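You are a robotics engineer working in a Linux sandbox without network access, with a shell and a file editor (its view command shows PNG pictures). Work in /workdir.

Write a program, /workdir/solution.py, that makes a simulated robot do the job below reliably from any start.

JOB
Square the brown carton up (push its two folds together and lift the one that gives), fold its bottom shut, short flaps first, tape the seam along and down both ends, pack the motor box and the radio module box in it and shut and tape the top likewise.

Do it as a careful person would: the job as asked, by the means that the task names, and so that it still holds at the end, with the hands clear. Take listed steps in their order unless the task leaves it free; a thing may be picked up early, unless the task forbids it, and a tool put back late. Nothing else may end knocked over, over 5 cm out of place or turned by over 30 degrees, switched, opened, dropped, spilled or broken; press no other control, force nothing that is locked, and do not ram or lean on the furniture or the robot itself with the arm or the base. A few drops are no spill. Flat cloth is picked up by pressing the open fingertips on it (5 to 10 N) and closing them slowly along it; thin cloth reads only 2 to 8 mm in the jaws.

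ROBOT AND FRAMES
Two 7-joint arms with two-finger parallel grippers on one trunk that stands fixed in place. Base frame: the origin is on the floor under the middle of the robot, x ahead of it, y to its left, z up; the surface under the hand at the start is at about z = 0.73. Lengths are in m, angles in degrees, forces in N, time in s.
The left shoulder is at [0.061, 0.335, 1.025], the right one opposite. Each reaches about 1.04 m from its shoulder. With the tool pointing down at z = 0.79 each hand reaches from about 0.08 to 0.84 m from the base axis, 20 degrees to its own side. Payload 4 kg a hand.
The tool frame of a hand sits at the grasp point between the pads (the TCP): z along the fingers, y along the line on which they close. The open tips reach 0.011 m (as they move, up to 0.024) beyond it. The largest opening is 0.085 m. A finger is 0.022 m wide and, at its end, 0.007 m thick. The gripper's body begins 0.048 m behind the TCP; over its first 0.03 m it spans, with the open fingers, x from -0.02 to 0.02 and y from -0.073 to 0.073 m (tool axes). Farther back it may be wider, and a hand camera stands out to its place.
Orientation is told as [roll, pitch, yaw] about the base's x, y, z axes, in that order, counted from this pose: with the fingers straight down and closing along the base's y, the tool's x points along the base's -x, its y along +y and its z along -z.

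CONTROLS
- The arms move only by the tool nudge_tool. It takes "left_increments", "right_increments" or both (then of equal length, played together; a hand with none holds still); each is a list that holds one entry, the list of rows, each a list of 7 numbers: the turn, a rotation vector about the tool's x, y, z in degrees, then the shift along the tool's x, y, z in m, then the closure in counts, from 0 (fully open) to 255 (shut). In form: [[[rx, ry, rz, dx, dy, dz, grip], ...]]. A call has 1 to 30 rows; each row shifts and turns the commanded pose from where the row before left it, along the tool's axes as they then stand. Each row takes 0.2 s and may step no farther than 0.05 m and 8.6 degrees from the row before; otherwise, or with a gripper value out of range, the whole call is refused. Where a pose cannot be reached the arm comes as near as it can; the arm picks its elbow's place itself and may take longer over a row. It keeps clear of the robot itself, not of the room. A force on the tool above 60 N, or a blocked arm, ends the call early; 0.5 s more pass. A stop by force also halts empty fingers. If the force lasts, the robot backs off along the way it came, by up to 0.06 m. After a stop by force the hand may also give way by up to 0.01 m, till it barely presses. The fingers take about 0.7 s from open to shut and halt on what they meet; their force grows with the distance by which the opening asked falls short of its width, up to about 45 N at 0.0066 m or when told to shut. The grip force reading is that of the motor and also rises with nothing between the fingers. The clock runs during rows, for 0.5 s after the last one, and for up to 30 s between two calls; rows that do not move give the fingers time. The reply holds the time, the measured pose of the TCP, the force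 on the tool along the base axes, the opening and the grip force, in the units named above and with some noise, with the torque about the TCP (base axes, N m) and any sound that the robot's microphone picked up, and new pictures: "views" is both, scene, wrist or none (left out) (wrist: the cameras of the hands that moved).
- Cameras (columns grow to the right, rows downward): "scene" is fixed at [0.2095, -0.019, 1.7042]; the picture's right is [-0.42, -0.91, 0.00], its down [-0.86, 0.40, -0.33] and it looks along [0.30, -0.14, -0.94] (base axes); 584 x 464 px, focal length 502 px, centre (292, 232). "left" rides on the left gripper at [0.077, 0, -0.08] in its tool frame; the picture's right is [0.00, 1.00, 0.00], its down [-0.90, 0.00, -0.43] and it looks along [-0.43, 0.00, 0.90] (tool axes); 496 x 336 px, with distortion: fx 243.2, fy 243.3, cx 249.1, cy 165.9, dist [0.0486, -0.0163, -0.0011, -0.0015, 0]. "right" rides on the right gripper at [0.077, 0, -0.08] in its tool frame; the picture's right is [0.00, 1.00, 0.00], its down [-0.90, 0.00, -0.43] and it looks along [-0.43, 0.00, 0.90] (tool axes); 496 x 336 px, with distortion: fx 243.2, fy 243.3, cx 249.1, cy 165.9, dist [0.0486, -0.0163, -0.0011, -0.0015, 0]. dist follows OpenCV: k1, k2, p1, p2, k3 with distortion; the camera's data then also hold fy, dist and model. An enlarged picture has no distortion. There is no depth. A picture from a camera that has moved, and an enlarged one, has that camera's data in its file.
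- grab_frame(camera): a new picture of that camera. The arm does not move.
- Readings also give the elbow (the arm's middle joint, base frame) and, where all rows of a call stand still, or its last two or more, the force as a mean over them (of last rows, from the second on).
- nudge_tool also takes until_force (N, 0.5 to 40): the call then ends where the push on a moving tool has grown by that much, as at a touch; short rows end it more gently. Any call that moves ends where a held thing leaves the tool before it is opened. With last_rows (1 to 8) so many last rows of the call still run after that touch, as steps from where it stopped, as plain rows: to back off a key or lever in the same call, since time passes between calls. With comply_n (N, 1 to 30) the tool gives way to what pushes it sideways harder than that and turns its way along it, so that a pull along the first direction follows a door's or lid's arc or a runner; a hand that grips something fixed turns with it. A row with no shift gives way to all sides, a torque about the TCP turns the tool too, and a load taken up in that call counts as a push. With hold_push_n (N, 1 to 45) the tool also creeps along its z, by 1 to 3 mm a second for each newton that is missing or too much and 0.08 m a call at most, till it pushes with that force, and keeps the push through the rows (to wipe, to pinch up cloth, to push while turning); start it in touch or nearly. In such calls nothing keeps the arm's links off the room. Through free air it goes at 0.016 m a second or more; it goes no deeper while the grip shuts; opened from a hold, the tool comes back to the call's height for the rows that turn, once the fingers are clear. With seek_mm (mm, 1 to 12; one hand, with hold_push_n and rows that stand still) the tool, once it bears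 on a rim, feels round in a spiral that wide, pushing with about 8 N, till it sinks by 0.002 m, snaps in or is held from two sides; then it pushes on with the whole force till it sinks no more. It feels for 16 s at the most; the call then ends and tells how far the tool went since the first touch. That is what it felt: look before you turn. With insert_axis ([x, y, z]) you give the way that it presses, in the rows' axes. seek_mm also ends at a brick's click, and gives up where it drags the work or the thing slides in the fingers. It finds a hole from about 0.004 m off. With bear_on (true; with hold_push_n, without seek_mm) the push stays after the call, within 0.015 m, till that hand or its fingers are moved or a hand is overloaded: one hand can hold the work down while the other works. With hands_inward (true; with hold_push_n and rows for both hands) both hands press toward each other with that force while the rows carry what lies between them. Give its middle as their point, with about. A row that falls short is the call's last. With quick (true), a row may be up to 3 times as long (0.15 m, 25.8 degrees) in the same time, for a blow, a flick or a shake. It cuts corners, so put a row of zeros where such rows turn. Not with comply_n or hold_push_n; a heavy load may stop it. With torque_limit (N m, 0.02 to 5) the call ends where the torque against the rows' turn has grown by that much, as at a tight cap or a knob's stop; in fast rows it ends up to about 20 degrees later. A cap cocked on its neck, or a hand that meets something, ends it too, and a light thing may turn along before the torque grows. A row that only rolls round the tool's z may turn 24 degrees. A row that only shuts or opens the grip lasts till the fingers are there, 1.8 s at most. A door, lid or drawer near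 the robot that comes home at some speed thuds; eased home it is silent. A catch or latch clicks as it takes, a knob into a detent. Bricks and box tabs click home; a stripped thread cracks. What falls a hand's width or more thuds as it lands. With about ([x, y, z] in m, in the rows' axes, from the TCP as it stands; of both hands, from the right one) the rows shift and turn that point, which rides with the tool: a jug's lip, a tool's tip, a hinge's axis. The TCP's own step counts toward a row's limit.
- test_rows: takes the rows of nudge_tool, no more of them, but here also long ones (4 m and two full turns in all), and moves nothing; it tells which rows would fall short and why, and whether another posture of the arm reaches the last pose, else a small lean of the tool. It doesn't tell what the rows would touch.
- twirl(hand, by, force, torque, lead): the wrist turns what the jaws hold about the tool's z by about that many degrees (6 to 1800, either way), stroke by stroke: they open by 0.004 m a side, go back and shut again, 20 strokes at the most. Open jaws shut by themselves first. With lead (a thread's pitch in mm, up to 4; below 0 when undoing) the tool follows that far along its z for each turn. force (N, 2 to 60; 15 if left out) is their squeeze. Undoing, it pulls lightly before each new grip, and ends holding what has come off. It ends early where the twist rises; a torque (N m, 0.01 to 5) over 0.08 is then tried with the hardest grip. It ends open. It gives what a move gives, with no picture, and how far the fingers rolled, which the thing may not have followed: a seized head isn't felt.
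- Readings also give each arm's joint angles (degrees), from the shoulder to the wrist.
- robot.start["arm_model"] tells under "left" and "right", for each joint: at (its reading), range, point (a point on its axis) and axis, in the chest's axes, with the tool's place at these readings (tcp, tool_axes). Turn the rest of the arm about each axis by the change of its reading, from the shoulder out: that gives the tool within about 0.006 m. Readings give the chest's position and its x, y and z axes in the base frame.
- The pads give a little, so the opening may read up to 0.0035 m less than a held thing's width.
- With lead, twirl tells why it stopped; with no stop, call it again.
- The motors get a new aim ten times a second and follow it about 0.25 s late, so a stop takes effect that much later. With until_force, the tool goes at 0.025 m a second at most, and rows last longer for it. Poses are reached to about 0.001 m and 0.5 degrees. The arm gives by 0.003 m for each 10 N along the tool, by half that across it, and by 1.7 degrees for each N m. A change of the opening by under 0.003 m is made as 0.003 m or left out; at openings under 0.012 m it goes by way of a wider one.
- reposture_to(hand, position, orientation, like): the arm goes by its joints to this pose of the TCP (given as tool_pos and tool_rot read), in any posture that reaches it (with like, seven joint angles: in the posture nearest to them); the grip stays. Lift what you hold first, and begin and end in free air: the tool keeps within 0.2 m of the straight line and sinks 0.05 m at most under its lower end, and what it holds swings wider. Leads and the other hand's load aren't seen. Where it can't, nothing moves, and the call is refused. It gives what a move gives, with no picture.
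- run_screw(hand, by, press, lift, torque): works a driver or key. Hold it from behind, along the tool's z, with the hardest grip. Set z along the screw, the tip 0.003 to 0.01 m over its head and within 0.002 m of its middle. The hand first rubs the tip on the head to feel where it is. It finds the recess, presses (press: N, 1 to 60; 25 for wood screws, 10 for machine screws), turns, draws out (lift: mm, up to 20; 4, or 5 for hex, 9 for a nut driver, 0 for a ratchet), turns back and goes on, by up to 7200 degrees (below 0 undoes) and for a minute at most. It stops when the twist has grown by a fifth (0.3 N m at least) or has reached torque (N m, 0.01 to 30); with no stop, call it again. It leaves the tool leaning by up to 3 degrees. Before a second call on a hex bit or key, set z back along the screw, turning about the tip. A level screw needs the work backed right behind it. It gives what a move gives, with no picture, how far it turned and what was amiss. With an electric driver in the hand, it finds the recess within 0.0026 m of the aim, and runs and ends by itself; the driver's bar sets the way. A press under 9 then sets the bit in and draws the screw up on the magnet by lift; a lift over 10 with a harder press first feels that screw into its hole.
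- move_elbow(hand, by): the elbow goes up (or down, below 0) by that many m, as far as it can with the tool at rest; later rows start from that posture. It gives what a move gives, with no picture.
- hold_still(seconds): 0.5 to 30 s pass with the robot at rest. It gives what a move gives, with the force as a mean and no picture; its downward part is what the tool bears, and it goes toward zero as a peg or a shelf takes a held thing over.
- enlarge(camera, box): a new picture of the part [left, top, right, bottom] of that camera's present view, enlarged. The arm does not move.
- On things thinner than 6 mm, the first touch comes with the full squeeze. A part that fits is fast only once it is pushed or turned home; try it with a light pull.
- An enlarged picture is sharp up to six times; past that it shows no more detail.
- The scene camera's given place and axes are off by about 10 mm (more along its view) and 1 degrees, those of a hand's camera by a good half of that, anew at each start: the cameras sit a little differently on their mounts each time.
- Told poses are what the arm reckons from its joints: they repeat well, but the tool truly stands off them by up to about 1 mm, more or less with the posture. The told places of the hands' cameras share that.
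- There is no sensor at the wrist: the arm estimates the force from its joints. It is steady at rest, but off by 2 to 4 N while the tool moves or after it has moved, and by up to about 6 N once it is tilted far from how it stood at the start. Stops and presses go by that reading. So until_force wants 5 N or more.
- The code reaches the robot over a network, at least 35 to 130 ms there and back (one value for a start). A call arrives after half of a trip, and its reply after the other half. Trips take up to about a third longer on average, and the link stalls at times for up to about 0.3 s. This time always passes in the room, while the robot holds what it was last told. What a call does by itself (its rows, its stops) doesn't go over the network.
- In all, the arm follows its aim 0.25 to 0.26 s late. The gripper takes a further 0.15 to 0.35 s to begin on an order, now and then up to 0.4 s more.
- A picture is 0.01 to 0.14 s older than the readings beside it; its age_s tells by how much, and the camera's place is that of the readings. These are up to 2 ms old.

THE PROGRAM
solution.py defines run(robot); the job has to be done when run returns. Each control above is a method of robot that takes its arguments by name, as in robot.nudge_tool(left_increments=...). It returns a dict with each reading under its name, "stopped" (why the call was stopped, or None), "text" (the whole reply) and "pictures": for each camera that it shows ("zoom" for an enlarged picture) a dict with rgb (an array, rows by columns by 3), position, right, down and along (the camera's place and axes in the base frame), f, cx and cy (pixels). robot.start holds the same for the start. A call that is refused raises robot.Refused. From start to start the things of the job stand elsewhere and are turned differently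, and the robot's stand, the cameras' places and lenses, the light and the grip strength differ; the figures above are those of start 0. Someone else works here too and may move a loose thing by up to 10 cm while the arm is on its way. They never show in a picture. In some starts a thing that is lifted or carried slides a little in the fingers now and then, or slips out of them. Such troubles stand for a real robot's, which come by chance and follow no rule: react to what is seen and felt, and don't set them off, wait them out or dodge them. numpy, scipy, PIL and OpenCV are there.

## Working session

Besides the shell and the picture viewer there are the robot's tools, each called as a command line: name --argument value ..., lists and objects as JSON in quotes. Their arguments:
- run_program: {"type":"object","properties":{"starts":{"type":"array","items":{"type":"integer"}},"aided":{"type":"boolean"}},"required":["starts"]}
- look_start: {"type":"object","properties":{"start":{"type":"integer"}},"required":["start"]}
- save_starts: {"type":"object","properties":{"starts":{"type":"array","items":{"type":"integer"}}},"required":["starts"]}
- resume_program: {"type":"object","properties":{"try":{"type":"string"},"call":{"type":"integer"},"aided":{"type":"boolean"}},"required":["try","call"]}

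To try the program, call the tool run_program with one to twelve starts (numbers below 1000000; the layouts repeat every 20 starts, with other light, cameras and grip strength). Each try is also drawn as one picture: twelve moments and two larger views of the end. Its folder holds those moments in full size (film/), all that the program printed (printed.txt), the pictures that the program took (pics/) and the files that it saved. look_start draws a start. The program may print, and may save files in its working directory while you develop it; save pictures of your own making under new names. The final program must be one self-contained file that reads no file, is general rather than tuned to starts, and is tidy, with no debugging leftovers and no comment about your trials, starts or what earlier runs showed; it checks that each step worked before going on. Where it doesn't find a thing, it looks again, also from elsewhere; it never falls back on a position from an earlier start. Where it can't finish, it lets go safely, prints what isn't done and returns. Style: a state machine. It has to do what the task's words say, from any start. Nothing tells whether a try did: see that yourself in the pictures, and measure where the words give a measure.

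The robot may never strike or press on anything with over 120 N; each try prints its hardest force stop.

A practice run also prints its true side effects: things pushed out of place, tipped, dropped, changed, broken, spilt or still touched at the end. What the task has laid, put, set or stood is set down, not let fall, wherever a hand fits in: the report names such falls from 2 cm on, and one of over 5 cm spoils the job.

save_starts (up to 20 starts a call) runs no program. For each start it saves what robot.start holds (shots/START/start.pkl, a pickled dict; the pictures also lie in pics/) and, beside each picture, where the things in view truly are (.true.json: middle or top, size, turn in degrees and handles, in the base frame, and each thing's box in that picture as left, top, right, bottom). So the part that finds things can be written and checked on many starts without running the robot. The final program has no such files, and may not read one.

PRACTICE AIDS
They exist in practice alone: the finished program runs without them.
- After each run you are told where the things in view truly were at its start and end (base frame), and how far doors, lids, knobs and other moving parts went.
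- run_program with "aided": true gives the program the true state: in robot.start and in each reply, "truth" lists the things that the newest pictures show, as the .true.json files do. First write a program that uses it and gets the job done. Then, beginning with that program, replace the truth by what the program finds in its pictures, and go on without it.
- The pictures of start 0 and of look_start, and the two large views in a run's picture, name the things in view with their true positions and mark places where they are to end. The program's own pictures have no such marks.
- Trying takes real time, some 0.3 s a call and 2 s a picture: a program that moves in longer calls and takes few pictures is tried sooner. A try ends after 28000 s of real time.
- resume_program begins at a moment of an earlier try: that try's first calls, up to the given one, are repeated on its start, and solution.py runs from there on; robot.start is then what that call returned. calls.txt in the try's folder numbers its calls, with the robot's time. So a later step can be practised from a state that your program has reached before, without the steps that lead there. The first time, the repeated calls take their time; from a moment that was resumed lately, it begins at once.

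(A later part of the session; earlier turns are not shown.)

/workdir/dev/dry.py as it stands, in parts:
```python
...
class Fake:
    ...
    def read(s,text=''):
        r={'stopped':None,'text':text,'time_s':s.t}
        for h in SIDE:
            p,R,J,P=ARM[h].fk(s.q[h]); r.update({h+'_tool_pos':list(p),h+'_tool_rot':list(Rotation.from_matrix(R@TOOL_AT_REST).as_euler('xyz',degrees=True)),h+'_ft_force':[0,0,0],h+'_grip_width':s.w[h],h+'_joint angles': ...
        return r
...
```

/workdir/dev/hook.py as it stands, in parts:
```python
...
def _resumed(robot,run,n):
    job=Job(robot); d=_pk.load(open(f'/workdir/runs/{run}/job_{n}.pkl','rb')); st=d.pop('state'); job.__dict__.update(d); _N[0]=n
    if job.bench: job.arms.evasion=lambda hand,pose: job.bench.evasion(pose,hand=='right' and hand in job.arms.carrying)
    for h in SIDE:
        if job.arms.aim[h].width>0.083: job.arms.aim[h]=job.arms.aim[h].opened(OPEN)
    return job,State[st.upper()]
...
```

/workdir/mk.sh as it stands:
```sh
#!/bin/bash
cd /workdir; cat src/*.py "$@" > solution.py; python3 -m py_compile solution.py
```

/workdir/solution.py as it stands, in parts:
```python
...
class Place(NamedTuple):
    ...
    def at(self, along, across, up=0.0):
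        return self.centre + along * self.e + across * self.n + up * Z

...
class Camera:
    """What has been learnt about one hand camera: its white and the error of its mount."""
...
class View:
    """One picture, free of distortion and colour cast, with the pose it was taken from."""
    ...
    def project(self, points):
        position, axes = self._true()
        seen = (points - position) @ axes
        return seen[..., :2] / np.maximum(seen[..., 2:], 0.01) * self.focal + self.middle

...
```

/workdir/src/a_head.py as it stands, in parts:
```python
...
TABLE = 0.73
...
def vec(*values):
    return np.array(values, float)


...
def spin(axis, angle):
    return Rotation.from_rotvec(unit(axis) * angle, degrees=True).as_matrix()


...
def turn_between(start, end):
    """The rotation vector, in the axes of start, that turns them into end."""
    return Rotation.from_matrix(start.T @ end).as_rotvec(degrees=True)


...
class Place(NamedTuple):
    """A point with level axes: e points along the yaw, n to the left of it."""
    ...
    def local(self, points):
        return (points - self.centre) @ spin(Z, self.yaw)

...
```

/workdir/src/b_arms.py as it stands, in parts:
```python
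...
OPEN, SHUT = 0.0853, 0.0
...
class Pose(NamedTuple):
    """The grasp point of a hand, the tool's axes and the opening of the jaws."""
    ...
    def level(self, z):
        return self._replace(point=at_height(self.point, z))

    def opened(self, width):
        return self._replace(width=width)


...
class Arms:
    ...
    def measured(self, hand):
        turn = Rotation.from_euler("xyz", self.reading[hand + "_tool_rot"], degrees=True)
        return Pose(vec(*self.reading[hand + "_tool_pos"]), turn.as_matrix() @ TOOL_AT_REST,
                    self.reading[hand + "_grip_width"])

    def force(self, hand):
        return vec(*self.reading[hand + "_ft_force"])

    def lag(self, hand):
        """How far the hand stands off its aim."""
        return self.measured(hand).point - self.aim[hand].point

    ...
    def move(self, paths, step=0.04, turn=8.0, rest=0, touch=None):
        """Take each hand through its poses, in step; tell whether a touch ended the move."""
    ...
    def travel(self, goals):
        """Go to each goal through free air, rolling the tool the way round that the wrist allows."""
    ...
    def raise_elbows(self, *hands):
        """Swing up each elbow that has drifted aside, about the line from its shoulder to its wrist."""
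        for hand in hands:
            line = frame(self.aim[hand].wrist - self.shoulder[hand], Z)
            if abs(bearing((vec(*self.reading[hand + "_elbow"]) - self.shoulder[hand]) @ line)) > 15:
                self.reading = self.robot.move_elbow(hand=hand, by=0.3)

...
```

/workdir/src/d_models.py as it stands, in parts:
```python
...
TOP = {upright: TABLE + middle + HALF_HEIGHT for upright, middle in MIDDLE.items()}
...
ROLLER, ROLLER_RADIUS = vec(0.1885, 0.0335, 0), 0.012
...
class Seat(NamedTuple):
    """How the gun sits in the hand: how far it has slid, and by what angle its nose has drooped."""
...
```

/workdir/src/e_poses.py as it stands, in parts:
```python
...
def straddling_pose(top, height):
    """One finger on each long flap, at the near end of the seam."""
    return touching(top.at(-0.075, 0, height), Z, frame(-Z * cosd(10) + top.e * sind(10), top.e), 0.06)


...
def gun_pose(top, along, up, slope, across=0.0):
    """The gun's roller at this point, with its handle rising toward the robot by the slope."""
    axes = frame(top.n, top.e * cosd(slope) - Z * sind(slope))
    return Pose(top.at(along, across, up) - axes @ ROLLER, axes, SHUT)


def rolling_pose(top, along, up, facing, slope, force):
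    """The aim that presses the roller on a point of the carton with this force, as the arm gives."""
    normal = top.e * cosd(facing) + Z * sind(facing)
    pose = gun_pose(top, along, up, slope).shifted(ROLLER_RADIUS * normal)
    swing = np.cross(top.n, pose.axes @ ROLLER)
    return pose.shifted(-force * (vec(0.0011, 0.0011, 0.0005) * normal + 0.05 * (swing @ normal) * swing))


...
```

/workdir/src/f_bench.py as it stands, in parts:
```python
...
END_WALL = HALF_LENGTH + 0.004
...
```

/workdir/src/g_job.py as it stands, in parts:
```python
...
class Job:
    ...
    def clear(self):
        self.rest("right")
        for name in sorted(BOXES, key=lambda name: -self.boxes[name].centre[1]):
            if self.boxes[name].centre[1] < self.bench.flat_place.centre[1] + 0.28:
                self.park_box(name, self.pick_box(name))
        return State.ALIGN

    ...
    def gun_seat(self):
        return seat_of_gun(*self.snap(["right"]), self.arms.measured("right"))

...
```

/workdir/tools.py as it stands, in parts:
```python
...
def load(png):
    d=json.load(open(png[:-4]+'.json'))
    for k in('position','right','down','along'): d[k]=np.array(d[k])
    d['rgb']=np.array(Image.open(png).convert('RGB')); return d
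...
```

```bash
cd /workdir; cat dev/layouts.py | head -40; cat dev/sites.py; cat dev/all.sh; python3 - <<'EOF'
import json,glob,numpy as np
for s in range(20):
    T={}
    for f in glob.glob(f'shots/{s}/pics/*.true.json'):
        for t in json.load(open(f))['things']: T.setdefault(t['name'],t)
    g=T.get('red tape gun'); l=T.get('carton leaflet'); c=T.get('brown carton'); sh=T.get('folded orange t-shirt')
    print(s,'gun',g and (g['centre'][:2],g['yaw']),'leaf',l and (l['centre'][:2],l['yaw']),'cart',c and (c['centre'][:2],c['yaw']),'shirt',sh and sh['centre'][:2])
EOF
```

```text
import json,glob,numpy as np
def layout(s):
    T={}
    for f in glob.glob(f'/workdir/shots/{s}/pics/*.true.json'):
        for t in json.load(open(f))['things']: T[t['name']]=t
    return T
if __name__=='__main__':
    import cv2
    names=set()
    ims=[]
    for s in range(20):
        T=layout(s); names|=set(T)
        o=[]
        im=np.full((300,420,3),255,np.uint8)
        def px(p): return (int((0.65-p[1])*280),int((1.1-p[0])*280))
        def rect(c,sx,sy,yaw,col):
            u=np.array([np.cos(np.radians(yaw)),np.sin(np.radians(yaw))]); v=np.array([-u[1],u[0]])
            P=[px(np.array(c[:2])+a*sx/2*u+b*sy/2*v) for a,b in((1,1),(1,-1),(-1,-1),(-1,1))]
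            cv2.polylines(im,[np.array(P)],True,col,1); return P
        for k,col in(('brown carton',(0,100,160)),('motor box',(255,0,0)),('radio module box',(0,160,0)),('red tape gun',(0,0,255)),('folded orange t-shirt',(0,140,255)),('carton leaflet',(0,0,0))):
            t=T.get(k)
            if not t: o.append(' '*19); continue
            c=np.array(t['centre']); y=t['yaw']; o.append('%5.2f %5.2f %5.0f |'%(c[0],c[1],y))
            if k=='brown carton':
                u=np.array([np.cos(np.radians(y)),np.sin(np.radians(y)),0]); rect(c+0.07*u,0.34,0.236,y,col); cv2.circle(im,px(c-0.1*u),3,col,-1)
            else: rect(c,t['size'][0],t['size'][1],y,col)
        ts=T.get('folded orange t-shirt')
        if ts:
            cv2.line(im,px((ts['centre'][0]-0.19,0.6)),px((ts['centre'][0]-0.19,-0.8)),(150,150,150)); cv2.line(im,px((0.1,ts['centre'][1]-1.06)),px((1,ts['centre'][1]-1.06)),(150,150,150))
        for y in(0.335,-0.335): cv2.circle(im,px((0.061,y)),6,(90,90,90),-1)
        cv2.putText(im,str(s),(5,20),0,0.7,(0,0,0),2); cv2.rectangle(im,(0,0),(419,299),(200,200,200)); ims.append(im)
        print('%2d'%s,' '.join(o))
    print(names)
    cv2.imwrite('/workdir/view/layouts.png',np.vstack([np.hstack(ims[i:i+4]) for i in range(0,20,4)]))
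import sys
a=sys.argv; sys.argv=['x']; __name__='x'
exec(open('/workdir/dev/dry.py').read())
for i in range(20):
    T=truth(i); ts=T.get('folded orange t-shirt',{'centre':[0.44,0.27,0]})['centre']
    t=T.get('carton leaflet',{'centre':[ts[0]+0.32,ts[1]-0.55,0],'yaw':-90}); lf=Place(at_height(vec(*t['centre'])-0.0975*heading(t['yaw']+90),TABLE),t['yaw']+90)
    g=T.get('red tape gun',{'centre':[ts[0]+0.05,ts[1]-0.87,0],'yaw':10})
    class B(Bench):
        _find_edge=staticmethod(lambda v: ts[0]-0.2); _find_leaflet=staticmethod(lambda v:(lf,0.22))
        _find_cloth=staticmethod(lambda v,c: np.array([[ts[0]-0.115,ts[1]-0.125],[ts[0]+0.105,ts[1]+0.38]]))
    b=B([],Arms(FakeRobot(i)).shoulder,None,Place(vec(*g['centre']),0))
    print(i,'T',np.round(ts[:2],2),'foot',lf.centre[:2].round(2),round(lf.yaw),'end %.2f wall %.2f'%(b.right_end,ts[1]-1.06),'flat',b.flat_place.centre[:2].round(2),'site',b.site.centre[:2].round(2),b.site.yaw,round(b.margin(b.site),3))
cd /workdir; (python3 dev/dry.py -r $1 0 1 2 3 4 5 6 7 8 9 > /tmp/a.txt &  python3 dev/dry.py -r $1 10 11 12 13 14 15 16 17 18 19 > /tmp/b.txt; wait); cat /tmp/a.txt /tmp/b.txt | grep -v 'T rJ6hi=117$' | sed 's/: site.*calls=[0-9]* \[\]//' | cut -c1-150 | awk '/^==/{h=$0;if(length($0)>8){print;h=""};next}{if(h)print h;h="";print}'
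0 gun ([0.511, -0.629], 0.0) leaf ([0.827, -0.284], -94.0) cart ([0.425, -0.204], -88.0) shirt [0.49, 0.268]
1 gun ([0.393, -0.533], 20.0) leaf ([0.718, -0.246], -97.0) cart ([0.312, -0.16], -69.0) shirt [0.39, 0.318]
2 gun ([0.538, -0.5], 3.0) leaf None cart ([0.482, -0.204], -78.0) shirt [0.54, 0.368]
3 gun ([0.479, -0.52], 22.0) leaf ([0.723, -0.108], -100.0) cart ([0.364, -0.21], -60.0) shirt [0.39, 0.318]
4 gun ([0.493, -0.527], -4.0) leaf ([0.794, -0.288], -84.0) cart ([0.507, -0.187], -113.0) shirt [0.44, 0.318]
5 gun ([0.461, -0.476], 23.0) leaf ([0.745, -0.115], -80.0) cart ([0.5, -0.119], -77.0) shirt [0.44, 0.418]
6 gun ([0.462, -0.431], 30.0) leaf ([0.766, -0.161], -88.0) cart ([0.479, -0.089], -132.0) shirt [0.39, 0.418]
7 gun ([0.518, -0.494], -7.0) leaf ([0.645, -0.132], -89.0) cart ([0.328, -0.105], -97.0) shirt [0.39, 0.418]
8 gun ([0.519, -0.647], -4.0) leaf ([0.729, -0.195], -93.0) cart ([0.369, -0.286], -56.0) shirt None
9 gun None leaf None cart ([0.475, 0.038], -99.0) shirt [0.54, 0.468]
10 gun ([0.596, -0.58], 27.0) leaf ([0.867, -0.202], -91.0) cart ([0.633, -0.095], -99.0) shirt [0.49, 0.318]
11 gun ([0.493, -0.563], -16.0) leaf ([0.825, -0.299], -94.0) cart ([0.541, -0.207], -121.0) shirt [0.49, 0.318]
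12 gun ([0.529, -0.369], 16.0) leaf None cart ([0.489, -0.116], 15.0) shirt [0.49, 0.418]
13 gun ([0.486, -0.428], 21.0) leaf ([0.825, -0.133], -101.0) cart ([0.483, -0.02], 7.0) shirt [0.49, 0.368]
14 gun None leaf ([0.738, 0.061], -79.0) cart ([0.406, -0.027], -89.0) shirt [0.44, 0.468]
15 gun None leaf None cart ([0.598, -0.104], -112.0) shirt [0.54, 0.318]
16 gun ([0.532, -0.338], 6.0) leaf ([0.792, -0.021], -87.0) cart ([0.416, -0.008], -79.0) shirt [0.44, 0.468]
17 gun ([0.583, -0.444], 10.0) leaf None cart ([0.472, -0.1], -104.0) shirt [0.49, 0.368]
18 gun ([0.56, -0.624], 15.0) leaf None cart ([0.36, -0.321], -69.0) shirt [0.39, 0.268]
19 gun ([0.518, -0.477], 10.0) leaf ([0.834, -0.264], -92.0) cart ([0.49, -0.163], -91.0) shirt [0.49, 0.368]
```

```bash
cd /workdir; cat dev/dry.py
```

```text
"""kinematic dry run: python3 dev/dry.py [-v] [-r seed] layouts..."""
import sys,io,contextlib,inspect,warnings; warnings.simplefilter("ignore")
_argv=sys.argv[1:]; sys.argv=sys.argv[:1]
exec(open('/workdir/dev/ik.py').read().split("if __name__")[0])
VERB='-v' in _argv; SEED=int(_argv[_argv.index('-r')+1]) if '-r' in _argv else None
def truth(i):
    T={}
    for f in glob.glob(f'/workdir/shots/{i}/pics/*.true.json'):
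        for t in json.load(open(f))['things']:
            if t['name']=='folded orange t-shirt' and t['centre'][2]<0.75: continue
            T[t['name']]=t
    for f in glob.glob(f'/workdir/runs/04[45]_start{i}/log.pkl'):
        for x in pickle.load(open(f,'rb')):
            for t in things(x[3] or []):
                if t['name']=='folded orange t-shirt' and t['centre'][2]<0.75: continue
                T.setdefault(t['name'],t)
    return T
def seg(a,b,n): return a+np.linspace(0,1,n)[:,None]*(b-a)
def body(h,q,gun):
    tcp,R,J,P=ARM[h].fk(q); pose=Pose(tcp,R,0)
    links=np.vstack([np.column_stack([seg(P[1],P[3],8),np.full(8,0.05)]),np.column_stack([seg(P[3],P[5],7),np.full(7,0.045)]),np.column_stack([seg(P[5],tcp-0.13*R[:,2],4),np.full(4,0.045)])])
    hand=balls_of(pose,np.array([(0,0,0,0.02),(0,0.045,-0.06,0.022),(0,-0.045,-0.06,0.022),(0.077,0,-0.08,0.025)]))
    if gun: hand=np.vstack([hand,balls_of(pose,np.array([(*ROLL,0.05),(*ROLLER,0.02)]))])
    return links,hand
class Fake:
    class Refused(Exception): pass
    def __init__(s,i):
        s.start=FakeRobot(i).start; s.q={h:vec(*s.start[h+'_joint angles']) for h in SIDE}; s.cmd={h:ARM[h].fk(s.q[h])[:2] for h in SIDE}; s.w={h:OPEN for h in SIDE}; s.t=0; s.notes={}; s.job=None; s.calls=0
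        s.start=dict(s.start,**s.read()); s.hold=None
    def read(s,text=''):
        r={'stopped':None,'text':text,'time_s':s.t}
        for h in SIDE:
            p,R,J,P=ARM[h].fk(s.q[h]); r.update({h+'_tool_pos':list(p),h+'_tool_rot':list(Rotation.from_matrix(R@TOOL_AT_REST).as_euler('xyz',degrees=True)),h+'_ft_force':[0,0,0],h+'_grip_width':s.w[h],h+'_joint angles':list(s.q[h]),h+'_elbow':list(P[3])})
        return r
    def where(s):
        f=sys._getframe(); out=[]
        while f:
            if 'g_job' in f.f_code.co_filename and f.f_code.co_name not in('run','<lambda>','see','look','see_carton'): out.append(f'{f.f_code.co_name}:{f.f_lineno}')
            if f.f_code.co_name=='travel': out.append('T')
            f=f.f_back
        return ('U.' if s.job.upright else '')+'/'.join(out[::-1])
    def note(s,w,what,v,worse=min):
        k=(w,what); s.notes[k]=worse(s.notes.get(k,v),v)
    def check(s,w,hands):
        B={h:body(h,s.q[h],h=='right' and h in s.job.arms.carrying) for h in SIDE}; A={h:np.vstack(B[h]) for h in SIDE}
        d=(np.linalg.norm(A['left'][:,None,:3]-A['right'][None,:,:3],axis=2)-A['left'][:,3:]-A['right'][:,3]).min()
        if d<0.015: s.note(w,'arms',round(d*1000))
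        for h in hands:
            q=s.q[h]; L,H=B[h]; n=h[0]
            if q[5]<5: s.note(w,n+'J6',round(q[5]))
            if q[5]>116.5: s.note(w,n+'J6hi',round(q[5]),max)
            if q[3]<12: s.note(w,n+'J4lo',round(q[3]))
            if q[3]>144: s.note(w,n+'J4hi',round(q[3]),max)
            if q[1]<-10: s.note(w,n+'J2',round(q[1]))
            for j in(0,2,4,6):
                if abs(q[j])>(168 if j>2 else 125): s.note(w,f'{n}J{j+1}',round(abs(q[j])),max)
            if L[7,2]<0.98: s.note(w,n+'elbow',round(L[7,2],2))
            d=(L[:,2]-L[:,3]).min()-TABLE
            if d<0.02: s.note(w,n+'table',round(d*1000))
            d=(A[h][:,1]-A[h][:,3]).min()-s.wall
            if d<0.02: s.note(w,n+'wall',round(d*1000))
            d=s.bench.clearance(A[h])
            if d<0.005: s.note(w,n+'leaf/cloth',round(d*1000))
            for name,(pl,half) in s.obstacles().items():
                C=A[h] if '/T' in w else np.vstack([L,H[3:4]]) if name=='carton' else L
                d=(np.linalg.norm(np.maximum(np.abs(pl.local(C[:,:3]))-half,0),axis=1)-C[:,3]).min()
                if d<0.0 and not (name=='carton' and 'pack' in w and h=='left' and '/T' not in w): s.note(w,n+name,round(d*1000))
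    def obstacles(s):
        o={}; j=s.job
        if s.height: o['carton']=(j.carton.level(TABLE),vec(*s.height))
        if j.gun is not None and 'right' not in j.arms.carrying: o['gun']=(Place(j.gun.at(0.045,0),j.gun.yaw),vec(0.155,0.06,0.058))
        if 'left' not in j.arms.carrying:
            for n,p in j.boxes.items():
                if np.linalg.norm((p.centre-j.carton.centre)[:2])>0.07: o[n[:5]]=(p,vec(*BOXES[n][1])*[0.5,0.5,1])
        return o
    def nudge_tool(s,until_force=None,**k):
        rows={h[:-11]:v[0] for h,v in k.items()}; w=s.where(); text=''; s.calls+=1
        for i in range(len(next(iter(rows.values())))):
            for h,rr in rows.items():
                r=vec(*rr[i]); assert np.linalg.norm(r[:3])<=8.6 and np.linalg.norm(r[3:6])<=0.05,(w,r)
                p,R=s.cmd[h]; new=(p+R@r[3:6],turned(R,r[:3]))
                if np.abs(r[:6]).max()>1e-9: s.q[h]=follow(h,s.q[h],s.cmd[h],[new],sub=2 if min(abs(s.q[h][5]),s.q[h][3])<25 else 1)
                s.cmd[h]=new; s.w[h]=OPEN*(1-r[6]/255); t,Rt,_,_=ARM[h].fk(s.q[h])
                e=np.linalg.norm(t-new[0]); a=np.linalg.norm(turn_between(Rt,new[1]))
                if e>0.002 or a>1.5: s.note(w,h[0]+'SHORT',round(max(e*1000,a)),max)
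            s.t+=0.2; s.check(w,rows)
        s.t+=0.6
        if VERB: print(f'{w:60s}',*[f"{h[0]}{[int(x) for x in s.q[h]]}" for h in rows],file=sys.stderr)
        r=s.read(text); f=sys._getframe()
        while f:
            if f.f_code.co_name=='take': r[f.f_locals['hand']+'_grip_width']=f.f_locals['grip'].width
            f=f.f_back
        return r
    def move_elbow(s,hand,by):
        q=s.q[hand]; z0=ARM[hand].fk(q)[3][3,2]; w=s.where()
        for _ in range(300):
            t,R,J,P=ARM[hand].fk(q); n=np.linalg.svd(J)[2][-1]; dz=ARM[hand].fk(q+n)[3][3,2]-P[3,2]
            q2=ARM[hand].solve(q+1.5*n*np.sign(dz*by),*s.cmd[hand]); z=ARM[hand].fk(q2)[3][3,2]
            if (z-P[3,2])*np.sign(by)<2e-5 or abs(z-z0)>abs(by): break
            q=s.q[hand]=q2; s.check(w,[hand])
        s.t+=3; s.calls+=1
        if VERB: print(f'{w:60s} elbow',hand[0],[int(x) for x in q],file=sys.stderr)
        return s.read()
    def reposture_to(s,hand,position,orientation,like):
        R=Rotation.from_euler('xyz',orientation,degrees=True).as_matrix()@TOOL_AT_REST; q0=s.q[hand]; p0=s.cmd[hand][0]; w=s.where(); p=vec(*position)
        q=ARM[hand].solve(vec(*like),p,R,it=30); s.cmd[hand]=(p,R); dev=0
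        for u in np.linspace(0,1,20):
            s.q[hand]=q0+u*(q-q0); t=ARM[hand].fk(s.q[hand])[0]; dev=max(dev,np.linalg.norm(seg(p0,p,20)-t,axis=1).min())
        s.note(w,hand[0]+'REPOSTURE',round(dev,2),max); s.t+=4
        return s.read()
def dry(i):
    global contents,recognise,refine,spot,still_there,flat_by_slits,tape_share,Bench
    T=truth(i); rb=Fake(i); job=rb.job=Job(rb); rng=np.random.default_rng(SEED and SEED*100+i); noise=0 if SEED is None else 1
    ts=T.get('folded orange t-shirt',{'centre':[0.44,0.27,0]})['centre']; rb.wall=ts[1]-1.06; rb.height=None
    def at(c,yaw): return Place(vec(c[0],c[1],TABLE)+noise*vec(*rng.normal(0,0.008,2),0),yaw+noise*rng.normal(0,3))
    t=T['brown carton']; P={FLAT.name:at(vec(*t['centre'])+0.07*heading(t['yaw']),t['yaw'])}
    for n in BOXES: P[n]=at(T[n]['centre'],T[n]['yaw'])
    t=T.get('red tape gun',{'centre':[ts[0]+0.05,ts[1]-0.87,0],'yaw':10}); P[GUN.name]=at(vec(*t['centre'])+spin(Z,t['yaw'])@vec(-0.047,-0.017,0),t['yaw'])
    t=T.get('carton leaflet',{'centre':[ts[0]+0.32,ts[1]-0.55,0],'yaw':-90}); lf=Place(at_height(vec(*t['centre'])-0.0975*heading(t['yaw']+90),TABLE),t['yaw']+90)
    B=globals().setdefault('_Bench',Bench)
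    class Bench(B):
        _find_edge=staticmethod(lambda v: ts[0]-0.2); _find_leaflet=staticmethod(lambda v:(lf,0.22))
        _find_cloth=staticmethod(lambda v,c: np.array([[ts[0]-0.115,ts[1]-0.125],[ts[0]+0.105,ts[1]+0.38]]))
    rb.bench=Bench([],job.arms.shoulder,P[FLAT.name],Place(P[GUN.name].at(0.035,0.017),0))
    job.snap=lambda hands=SIDE: [None for h in hands]
    def recognise(views,kinds,place,radius=0):
        k=kinds[0]
        if k.name in P: place=P.pop(k.name) if k is not FLAT and job.bench else P[k.name] if not job.bench else place
        if 'carton' in k.name:
            rb.height=None if k is FLAT else (0.12,0.0735,0.207) if k is TUBE else (0.1035,0.0735,TOP[job.upright]-TABLE+0.071*cosd(min(k.angles)))
            if k is not FLAT: place=Place(place.centre+noise*vec(*rng.normal(0,0.004,2),0),place.yaw+noise*rng.normal(0,1))
        return Sighting(k,place,vec(*k.angles),1)
    refine=lambda views,kind,place,calibrate=False: Sighting(kind,place,vec(*kind.angles),1)
    spot=lambda views,kind: Place(P[kind.name].at(0.035,0.017),P[kind.name].yaw) if kind is GUN else P[kind.name]; still_there=lambda *a: True; flat_by_slits=lambda v,p: p; tape_share=lambda *a: 1.0
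    contents=lambda views,c: {n:c.local(p.centre)[0] for n,p in job.boxes.items() if np.linalg.norm(c.local(p.centre)[:2])<0.07}
    for name,val in globals().get('STUBS',{}).items(): setattr(job,name,val)
    cc=job.carry_carton
    def carry(*a,**k):
        h,rb.height=rb.height,None; cc(*a,**k)
    job.carry_carton=carry
    out=io.StringIO()
    with contextlib.redirect_stdout(out): job.run(State.SURVEY)
    b=rb.bench; lines=out.getvalue().split('\n')
    print(f'== {i}: site {b.site.centre[:2]} {b.site.yaw} m={b.margin(b.site):.3f} flat {b.flat_place.centre[:2]} t={rb.t:.0f} calls={rb.calls}',[l for l in lines if 'setback' in l or 'not done' in l][:3]+['repark']*(lines.count('pack the boxes')-3))
    by={}
    for (w,what),v in rb.notes.items(): by.setdefault(w,[]).append(f'{what}={v}')
    for w,v in by.items(): print('    ',w,*v)
if __name__=='__main__':
    for i in [int(a) for k,a in enumerate(_argv) if a.isdigit() and _argv[k-1]!='-r']: dry(i)
```

```bash
cd /workdir; cat > dev/x.py <<'EOF'

def holding(g,s): ax=g.axes@spin(Y,s.droop); return Pose(g.point-ax@s.slide,ax,g.width)
def held(p,s): return Pose(p.point+p.axes@s.slide,p.axes@spin(Y,-s.droop),p.width)
def experiment(robot):
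    job,st=_resumed(robot,'059_start12',211); arms=job.arms; _N[0]=232
    job.carton=Place(vec(0.469,-0.03,TABLE),20.5); arms.aim['right']=arms.carrying['right']=arms.aim['right'].opened(SHUT)
    top=job.carton.level(TOP[False]); B=spin(Z,top.yaw)
    s=job.gun_seat(); s=Seat(s.slide-vec(0.002,-0.001,0),s.droop-1.3)
    arms.travel({'right':holding(gun_pose(top,0.14,0,88,-0.14),s)}); job.gun_seat()
    def go(poses,tag,**k):
        arms.raise_elbows('right')
        arms.move({'right':[holding(p,s) for p in poses]},**k); m=held(arms.measured('right'),s); a=held(arms.aim['right'],s)
        print(tag,'roller',(1000*top.local(m.point+m.axes@(ROLLER))).round(),'F',(arms.force('right')@B).round(1),'Mz',(vec(*arms.reading['right_moment'])@m.axes).round(2)[2],'lag',(1000*arms.lag('right')@B).round(1),turn_between(a.axes,m.axes).round(1)[2],'w',m.width,'g',arms.reading['right_grasp_force'],arms.heard,[int(q) for q in arms.reading['right_joint angles']]); arms.heard.clear()
    go([gun_pose(top,0.13,-0.05,92,-0.1),gun_pose(top,0.13,-0.05,92)],'out',step=0.025,turn=6)
    arms.travel({"left": straddling_pose(top, 0.09)}); arms.move({"left": straddling_pose(top, -0.012)}, step=0.006, rest=2)
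    z=-0.095; go([gun_pose(top,0.128,z,92)],'--',step=0.01,rest=3)
    for F in (2,3,4,5,6,7,8,10):
        go([rolling_pose(top,END_WALL,z,0,92,F)],F,step=0.004,rest=3); z+=0.01
        go([rolling_pose(top,END_WALL,z,0,92,F)],' up',step=0.004,rest=3)
    job.gun_seat()
    go([gun_pose(top,0.135,z,92)],'off',step=0.005,rest=3); job.gun_seat()
EOF
./mk.sh dev/hook.py dev/x.py
```

```text
(no output)
```

resume_program --try "064_start12" --call 232 --aided true

```text
start 12: the program ran to its end; ended at 441 s after 26 calls; force stops 0; side effects: carton back bottom is still touched; carton front bottom is still touched; tape gun is still touched; picture: runs/073_start12/film.png
truly, at the start (base frame, m): brown carton middle [0.489, -0.116, 0.732], turned 15.0 degrees; motor box middle [0.571, 0.103, 0.75], turned -5.0 degrees; brown carton inside top [0.5, -0.157, 0.803], turned 15.0 degrees; radio module box middle [0.498, 0.212, 0.746], turned 140.0 degrees; brown carton left bottom flap middle [0.48, -0.201, 0.738], turned to 0.0 degrees (shut 90.0, open 0.0); brown carton left wall middle [0.46, -0.124, 0.738], turned to 2.0 degrees (shut 90.0, open 0.0); folded orange t-shirt middle [0.49, 0.418, 0.761], turned -89.0 degrees; brown carton front bottom flap middle [0.511, -0.197, 0.732], turned to 0.0 degrees (shut 90.0, open 0.0); brown carton left top flap middle [0.44, -0.046, 0.738], turned to 0.0 degrees (shut 90.0, open 0.0); brown carton back top flap middle [0.603, 0.001, 0.741], turned to 0.0 degrees (shut 90.0, open 0.0); folded orange t-shirt middle [0.493, 0.422, 0.74], turned -91.0 degrees; brown carton front top flap middle [0.468, -0.035, 0.732], turned to 0.0 degrees (shut 90.0, open 0.0); brown carton right top flap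 middle [0.633, 0.004, 0.734], turned to -0.0 degrees (shut 90.0, open 0.0); red tape gun middle [0.529, -0.369, 0.759], turned 16.0 degrees; brown carton back bottom flap middle [0.646, -0.162, 0.741], turned to 0.0 degrees (shut 90.0, open 0.0); brown carton back wall middle [0.625, -0.081, 0.741], turned to 178.0 degrees (shut 90.0, open 0.0)
truly, at the end (base frame, m): brown carton middle [0.445, 0.035, 0.851], turned -160.0 degrees; motor box middle [0.665, 0.453, 0.75], turned 0.0 degrees; brown carton inside top [0.469, -0.033, 0.893], turned -160.0 degrees; radio module box middle [0.665, 0.333, 0.746], turned -90.0 degrees; brown carton right bottom flap middle [0.406, -0.056, 0.894], turned to 90.0 degrees (shut 90.0, open 0.0); brown carton right wall middle [0.373, -0.068, 0.849], turned to 89.6 degrees (shut 90.0, open 0.0); red tape gun middle [0.613, 0.019, 1.03], turned -9.0 degrees; brown carton back bottom flap middle [0.48, -0.067, 0.898], turned to 90.3 degrees (shut 90.0, open 0.0); brown carton front bottom flap middle [0.456, 0.001, 0.898], turned to 90.3 degrees (shut 90.0, open 0.0); brown carton left bottom flap middle [0.531, -0.01, 0.896], turned to 90.0 degrees (shut 90.0, open 0.0); brown carton right top flap middle [0.375, -0.067, 0.769], turned to 0.2 degrees (shut 90.0, open 0.0); brown carton front top flap middle [0.446, 0.035, 0.767], turned to -0.2 degrees (shut 90.0, open 0.0); brown carton left wall middle [0.565, 0.002, 0.852], turned to 89.6 degrees (shut 90.0, open 0.0); brown carton left top flap middle [0.566, 0.002, 0.772], turned to 0.0 degrees (shut 90.0, open 0.0); carton leaflet middle [0.858, -0.04, 0.863], turned -85.0 degrees
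truly, parts that move: brown carton left bottom flap turns from 90 (shut) to 0 (open) degrees: 0 at the start, 0 to 90 on the way, 90 at the end; brown carton left wall turns from 90 (shut) to 0 (open) degrees: 2 at the start, 2 to 89.7 on the way, 89.6 at the end; brown carton front bottom flap turns from 90 (shut) to 0 (open) degrees: 0 at the start, 0 to 90.3 on the way, 90.3 at the end; brown carton left top flap turns from 90 (shut) to 0 (open) degrees: 0 at the start, 0 to 0 on the way, 0 at the end; brown carton back top flap turns from 90 (shut) to 0 (open) degrees: 0 at the start, -0.3 to 0 on the way, -0.3 at the end; brown carton front top flap turns from 90 (shut) to 0 (open) degrees: 0 at the start, -0.2 to 1.4 on the way, -0.2 at the end; brown carton right top flap turns from 90 (shut) to 0 (open) degrees: -0 at the start, -0 to 0.2 on the way, 0.2 at the end; brown carton back bottom flap turns from 90 (shut) to 0 (open) degrees: 0 at the start, 0 to 90.3 on the way, 90.3 at the end
CRASH
```

```bash
cd /workdir; cut -c1-200 runs/073_start12/log.txt | grep -v ' go r lag' | tail -40
```

```text
      [233] seat [15.  -2.   1.5] 35.8 roller [-20.6  -2.  111.8] true centre [ 54.2 -17.6  26.9]
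      [236] seat [15.7 -0.1  1.4] 36.1 roller [-20.5  -0.1 112.6] true centre [ 53.5 -17.7  27.1]
out roller [131.   0. -49.] F [ 2.2  0.9 -5.6] Mz 0.29 lag [0.3 0.1 1.2] -0.2 w 0.022 g 20.2 [] [13, 58, 7, 35, -60, 98, -81]
      [240] experiment l lag [-0. -1.  8.] F [-2.  4. 17.]
-- roller [128.   1. -93.] F [ 2.1  0.1 -5.2] Mz 0.3 lag [-0.4  0.8  1.8] -0.2 w 0.022 g 20.1 [] [13, 59, 7, 42, -60, 94, -75]
2 roller [117.   1. -94.] F [ 4.9 -0.2 -6.8] Mz -0.24 lag [1.9 0.7 1.5] -1.3 w 0.022 g 19.9 [] [13, 55, 7, 49, -59, 92, -71]
 up roller [116.   0. -83.] F [ 4.  -0.4 -8.4] Mz -0.17 lag [ 1.4 -0.   1.7] -1.3 w 0.022 g 20.1 [] [13, 55, 7, 48, -59, 92, -72]
3 roller [115.   1. -83.] F [ 5.7  1.4 -6.7] Mz -0.44 lag [1.8 0.4 2.2] -1.7 w 0.022 g 19.8 [] [13, 54, 7, 50, -59, 92, -71]
 up roller [115.   0. -74.] F [ 4.9  0.3 -6.4] Mz -0.41 lag [ 1.9 -0.   1.4] -1.5 w 0.022 g 19.8 [] [13, 54, 7, 49, -59, 93, -72]
4 roller [114.   1. -72.] F [ 6.8 -0.2 -7. ] Mz -0.49 lag [2.4 0.1 2.3] -2.0 w 0.022 g 19.4 [] [13, 53, 7, 50, -59, 92, -71]
 up roller [113.   0. -63.] F [ 5.6  0.4 -8.2] Mz -0.4 lag [ 2.2 -0.1  2.1] -1.8 w 0.022 g 20.1 [] [13, 53, 7, 49, -59, 93, -73]
5 roller [112.   1. -62.] F [ 5.6  0.1 -6.3] Mz -0.63 lag [2.7 0.1 2.1] -2.1 w 0.0224 g 19.8 [] [13, 52, 7, 50, -59, 93, -72]
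 up roller [111.  -1. -53.] F [ 5.2 -0.  -7.1] Mz -0.61 lag [ 2.4 -0.7  1.2] -1.9 w 0.0224 g 19.7 [] [12, 52, 7, 49, -59, 94, -73]
6 roller [109.  -0. -52.] F [ 8.3  0.7 -7.7] Mz -0.51 lag [ 2.7 -0.7  2.3] -2.2 w 0.0227 g 19.7 [] [12, 51, 6, 50, -59, 93, -73]
 up roller [108.  -1. -43.] F [ 6.   0.6 -6.7] Mz -0.6 lag [ 2.3 -0.8  1.4] -2.0 w 0.0227 g 20.0 ['rip'] [12, 51, 6, 49, -59, 94, -74]
7 roller [106.  -0. -42.] F [ 7.3  1.4 -6.5] Mz -0.68 lag [ 2.3 -0.7  1.5] -2.2 w 0.0231 g 19.7 [] [12, 50, 6, 50, -59, 94, -73]
 up roller [106.  -1. -33.] F [ 5.5 -0.6 -6.8] Mz -0.58 lag [ 2.4 -1.   0.8] -2.1 w 0.0231 g 20.5 ['rip'] [12, 50, 6, 48, -59, 95, -75]
8 roller [103.  -0. -32.] F [ 5.9  1.6 -7.7] Mz -0.77 lag [ 2.5 -0.9  1.7] -2.2 w 0.0234 g 19.5 [] [12, 49, 6, 50, -59, 94, -74]
 up roller [103.  -1. -22.] F [ 6.5  0.3 -4.9] Mz -0.62 lag [ 2.5 -1.6  1.4] -2.1 w 0.0234 g 20.1 [] [12, 49, 6, 48, -59, 95, -76]
10 roller [ 98.  -0. -21.] F [ 7.9  2.  -4.7] Mz -0.68 lag [ 2.4 -1.   1.5] -2.4 w 0.0245 g 19.5 [] [12, 48, 6, 50, -58, 95, -74]
 up roller [ 97.  -1. -12.] F [ 7.3 -0.7 -6.2] Mz -0.54 lag [ 2.1 -1.6  1. ] -2.1 w 0.0245 g 18.8 ['rip'] [12, 48, 6, 49, -58, 96, -76]
Traceback (most recent call last):
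  File "solution.py", line 1656, in run
    if 'experiment' in globals(): experiment(_Spy(robot))
                                  ~~~~~~~~~~^^^^^^^^^^^^^
  File "solution.py", line 1726, in experiment
    job.gun_seat()
    ~~~~~~~~~~~~^^
  File "solution.py", line 1435, in gun_seat
    return seat_of_gun(*self.snap(["right"]), self.arms.measured("right"))
  File "solution.py", line 1705, in seat_of_gun
    s=_seat(view,hand); t=_T.get('red tape gun')
  File "solution.py", line 756, in seat_of_gun
    raise Setback("the tape gun does not sit in the hand")
<run_path>.Setback: the tape gun does not sit in the hand
```

```bash
cd /workdir; for r in 065 066 067 068; do echo == $r; grep -a 'roller \[' runs/${r}_start12/log.txt | grep -v seat | cut -c1-150 | head -24; done
```

```text
== 065
== 066
== 067
out roller [127.  -0. -51.] F [-0.2  1.  -5.2] Mz 0.17 lag [ 0.7 -0.6 -0.7] -0.0 w 0.0217 g 19.7 []
--101 roller [128. -31. -51.] F [ 1.9  0.  -6. ] Mz 0.23 lag [-0.3 -1.  -0.7] -0.0 w 0.0217 g 19.6 []
2 roller [114. -31. -50.] F [ 2.9  1.1 -4.5] Mz -0.35 lag [ 0.9 -0.9 -0.5] -0.7 w 0.022 g 19.7 []
4 roller [110. -31. -49.] F [ 4.7  0.7 -3.5] Mz -0.45 lag [ 1.6 -1.3 -0.2] -0.9 w 0.0224 g 19.5 []
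6 roller [104. -31. -48.] F [ 5.1  0.5 -5.3] Mz -0.35 lag [ 0.8 -1.3 -0.4] -0.9 w 0.0231 g 19.4 []
up roller [103. -32. -12.] F [ 5.2  1.8 -7. ] Mz -0.3 lag [ 0.4 -1.5 -0.2] -0.7 w 0.0231 g 19.9 []
off roller [139. -29. -16.] F [ 0.1  1.7 -3.1] Mz 0.19 lag [ 0.3 -0.6 -2. ] 0.4 w 0.0217 g 20.3 []
--92 roller [127.  29. -51.] F [ 0.9 -0.4 -5.1] Mz 0.26 lag [ 0.1 -0.7 -0.7] 0.2 w 0.0217 g 19.2 []
3 roller [112.  30. -50.] F [ 5.   1.6 -4.3] Mz -0.44 lag [ 1.4 -0.5 -0.4] -1.0 w 0.022 g 20.4 []
6 roller [104.  29. -48.] F [ 4.9  0.5 -4.7] Mz -0.5 lag [ 1.6 -0.9  0.7] -1.1 w 0.0227 g 19.2 []
9 roller [ 96.  29. -47.] F [ 5.1  0.6 -4.6] Mz -0.47 lag [ 1.6 -0.8  0.2] -1.2 w 0.0234 g 19.5 []
12 roller [ 87.  29. -47.] F [ 4.9  1.7 -4.8] Mz -0.5 lag [ 1.3 -0.9 -0.3] -1.2 w 0.0248 g 19.8 []
== 068
out roller [125.  -1. -51.] F [ 0.1  1.  -4.5] Mz 0.15 w 0.0217 []
--0.01 roller [129. -36. -51.] F [ 1.   1.5 -6.2] Mz 0.28 w 0.0217 []
6 roller [104. -36. -49.] F [ 4.8  0.5 -4.1] Mz -0.48 w 0.0227 []
up roller [103. -36. -14.] F [ 4.4  0.8 -6.4] Mz -0.43 w 0.0227 []
off roller [140. -36. -16.] F [ 2.1  1.6 -5.5] Mz 0.27 w 0.0217 []
--0.049 roller [134.  35. -51.] F [ 0.7  1.3 -6.3] Mz 0.15 w 0.0217 []
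7 roller [100.  35. -48.] F [ 4.7  0.3 -4.4] Mz -0.44 w 0.0234 []
up roller [ 99.  34. -13.] F [ 3.5  0.4 -4.2] Mz -0.28 w 0.0234 []
off roller [139.  34. -15.] F [ 0.2  1.  -4.2] Mz 0.19 w 0.0217 []
--0.049 roller [159.  -0. -96.] F [ 1.5  0.8 -5.2] Mz 0.32 w 0.0217 []
7 roller [101.  -0. -93.] F [ 6.2  0.3 -4.2] Mz -0.38 w 0.0231 []
up roller [ 99.  -1. -58.] F [ 5.3  0.9 -6.5] Mz -0.29 w 0.0231 []
off roller [140.   1. -60.] F [ 2.7  0.7 -4.3] Mz 0.29 w 0.0217 []
out roller [135.   1. 100.] F [ 2.   0.6 -5.2] Mz 0.28 w 0.0217 []
```

```bash
cd /workdir; cat dev/pics.py; python3 - <<'EOF'
import pickle,numpy as np,cv2,sys
sys.argv=['x']
src=open('solution.py').read().split('# ---- DEV HOOK')[0]; exec(src)
L=pickle.load(open('runs/071_start12/views.pkl','rb'))
print([(n,c) for n,c,p in L])
n,c,p=[x for x in L if x[1]=='right'][2]
print(n,p['position'],p['along'])
cam=Camera(p); v=View(p,cam)
g=Place(vec(0.487,-0.399,TABLE),16.1)
outs=[]
for z in (0.003,0.05):
    xs=np.arange(-0.02,0.24,0.0004); ys=np.arange(0.1,-0.07,-0.0004)
    P=np.array([[g.at(x,y,z) for x in xs] for y in ys]); px=v.project(P)
    im=cv2.remap(np.ascontiguousarray(p['rgb']),px[...,0].astype(np.float32),px[...,1].astype(np.float32),cv2.INTER_CUBIC)
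    for x in np.arange(0,0.24,0.02): cv2.line(im,(int((x+0.02)/0.0004),0),(int((x+0.02)/0.0004),8),(0,0,255))
    for y in np.arange(-0.06,0.1,0.02): cv2.line(im,(0,int((0.1-y)/0.0004)),(8 if abs(y)>1e-6 else 25,int((0.1-y)/0.0004)),(0,0,255))
    outs.append(im)
cv2.imwrite('view/m.png',np.hstack(outs)[...,::-1])
EOF
```

```text
import pickle,sys
from PIL import Image
sys.path.insert(0,'/workdir'); from mont import mont
# pics.py scale cols run:lo-hi ...
fs=[]
for a in sys.argv[3:]:
    run,r=a.split(':'); lo,hi=(list(map(int,r.split('-')))*2)[:2] if '-' in r else (int(r),int(r))
    for N,c,p in pickle.load(open(f'/workdir/runs/{run}/views.pkl','rb')):
        if lo<=N<=hi: f=f'/workdir/view/{run[4:]}_{N}{c[0]}.png'; Image.fromarray(p['rgb']).save(f); fs.append(f)
mont(fs,'/workdir/view/m.png',int(sys.argv[2]),float(sys.argv[1])); print(len(fs))
[(213, 'left'), (214, 'right'), (221, 'right'), (224, 'right'), (229, 'right'), (231, 'right'), (233, 'right')]
224 [ 0.5508 -0.381   1.0273] [-0.3575 -0.0994 -0.9286]
```

View /workdir/view/m.png

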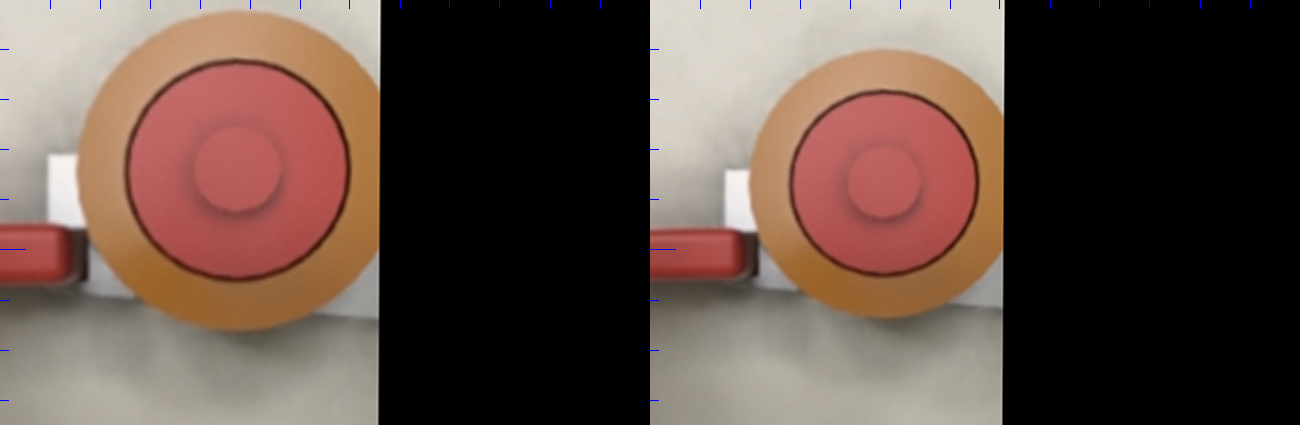

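```bash
cd /workdir; python3 - <<'EOF'
import pickle,numpy as np,cv2,sys
sys.argv=['x']
src=open('solution.py').read().split('# ---- DEV HOOK')[0]; exec(src)
L=pickle.load(open('runs/071_start12/views.pkl','rb'))
n,c,p=[x for x in L if x[1]=='right'][1]
cam=Camera(p); v=View(p,cam)
g=Place(vec(0.487,-0.399,TABLE),16.1)
outs=[]
for z in (0.003,0.05):
    xs=np.arange(-0.02,0.24,0.0005); ys=np.arange(0.1,-0.08,-0.0005)
    P=np.array([[g.at(x,y,z) for x in xs] for y in ys]); px=v.project(P)
    im=cv2.remap(np.ascontiguousarray(p['rgb']),px[...,0].astype(np.float32),px[...,1].astype(np.float32),cv2.INTER_CUBIC)
    for x in np.arange(0,0.24,0.02):
        for y in np.arange(-0.06,0.1,0.02): cv2.circle(im,(int((x+0.02)/0.0005),int((0.1-y)/0.0005)),2 if abs(y)<1e-6 or abs(x%0.1)<1e-6 else 1,(0,0,255),-1)
    outs.append(im)
cv2.imwrite('view/m.png',np.hstack(outs)[...,::-1]); print(p['position'])
EOF
```

```text
[ 0.4273 -0.2488  1.0595]
```

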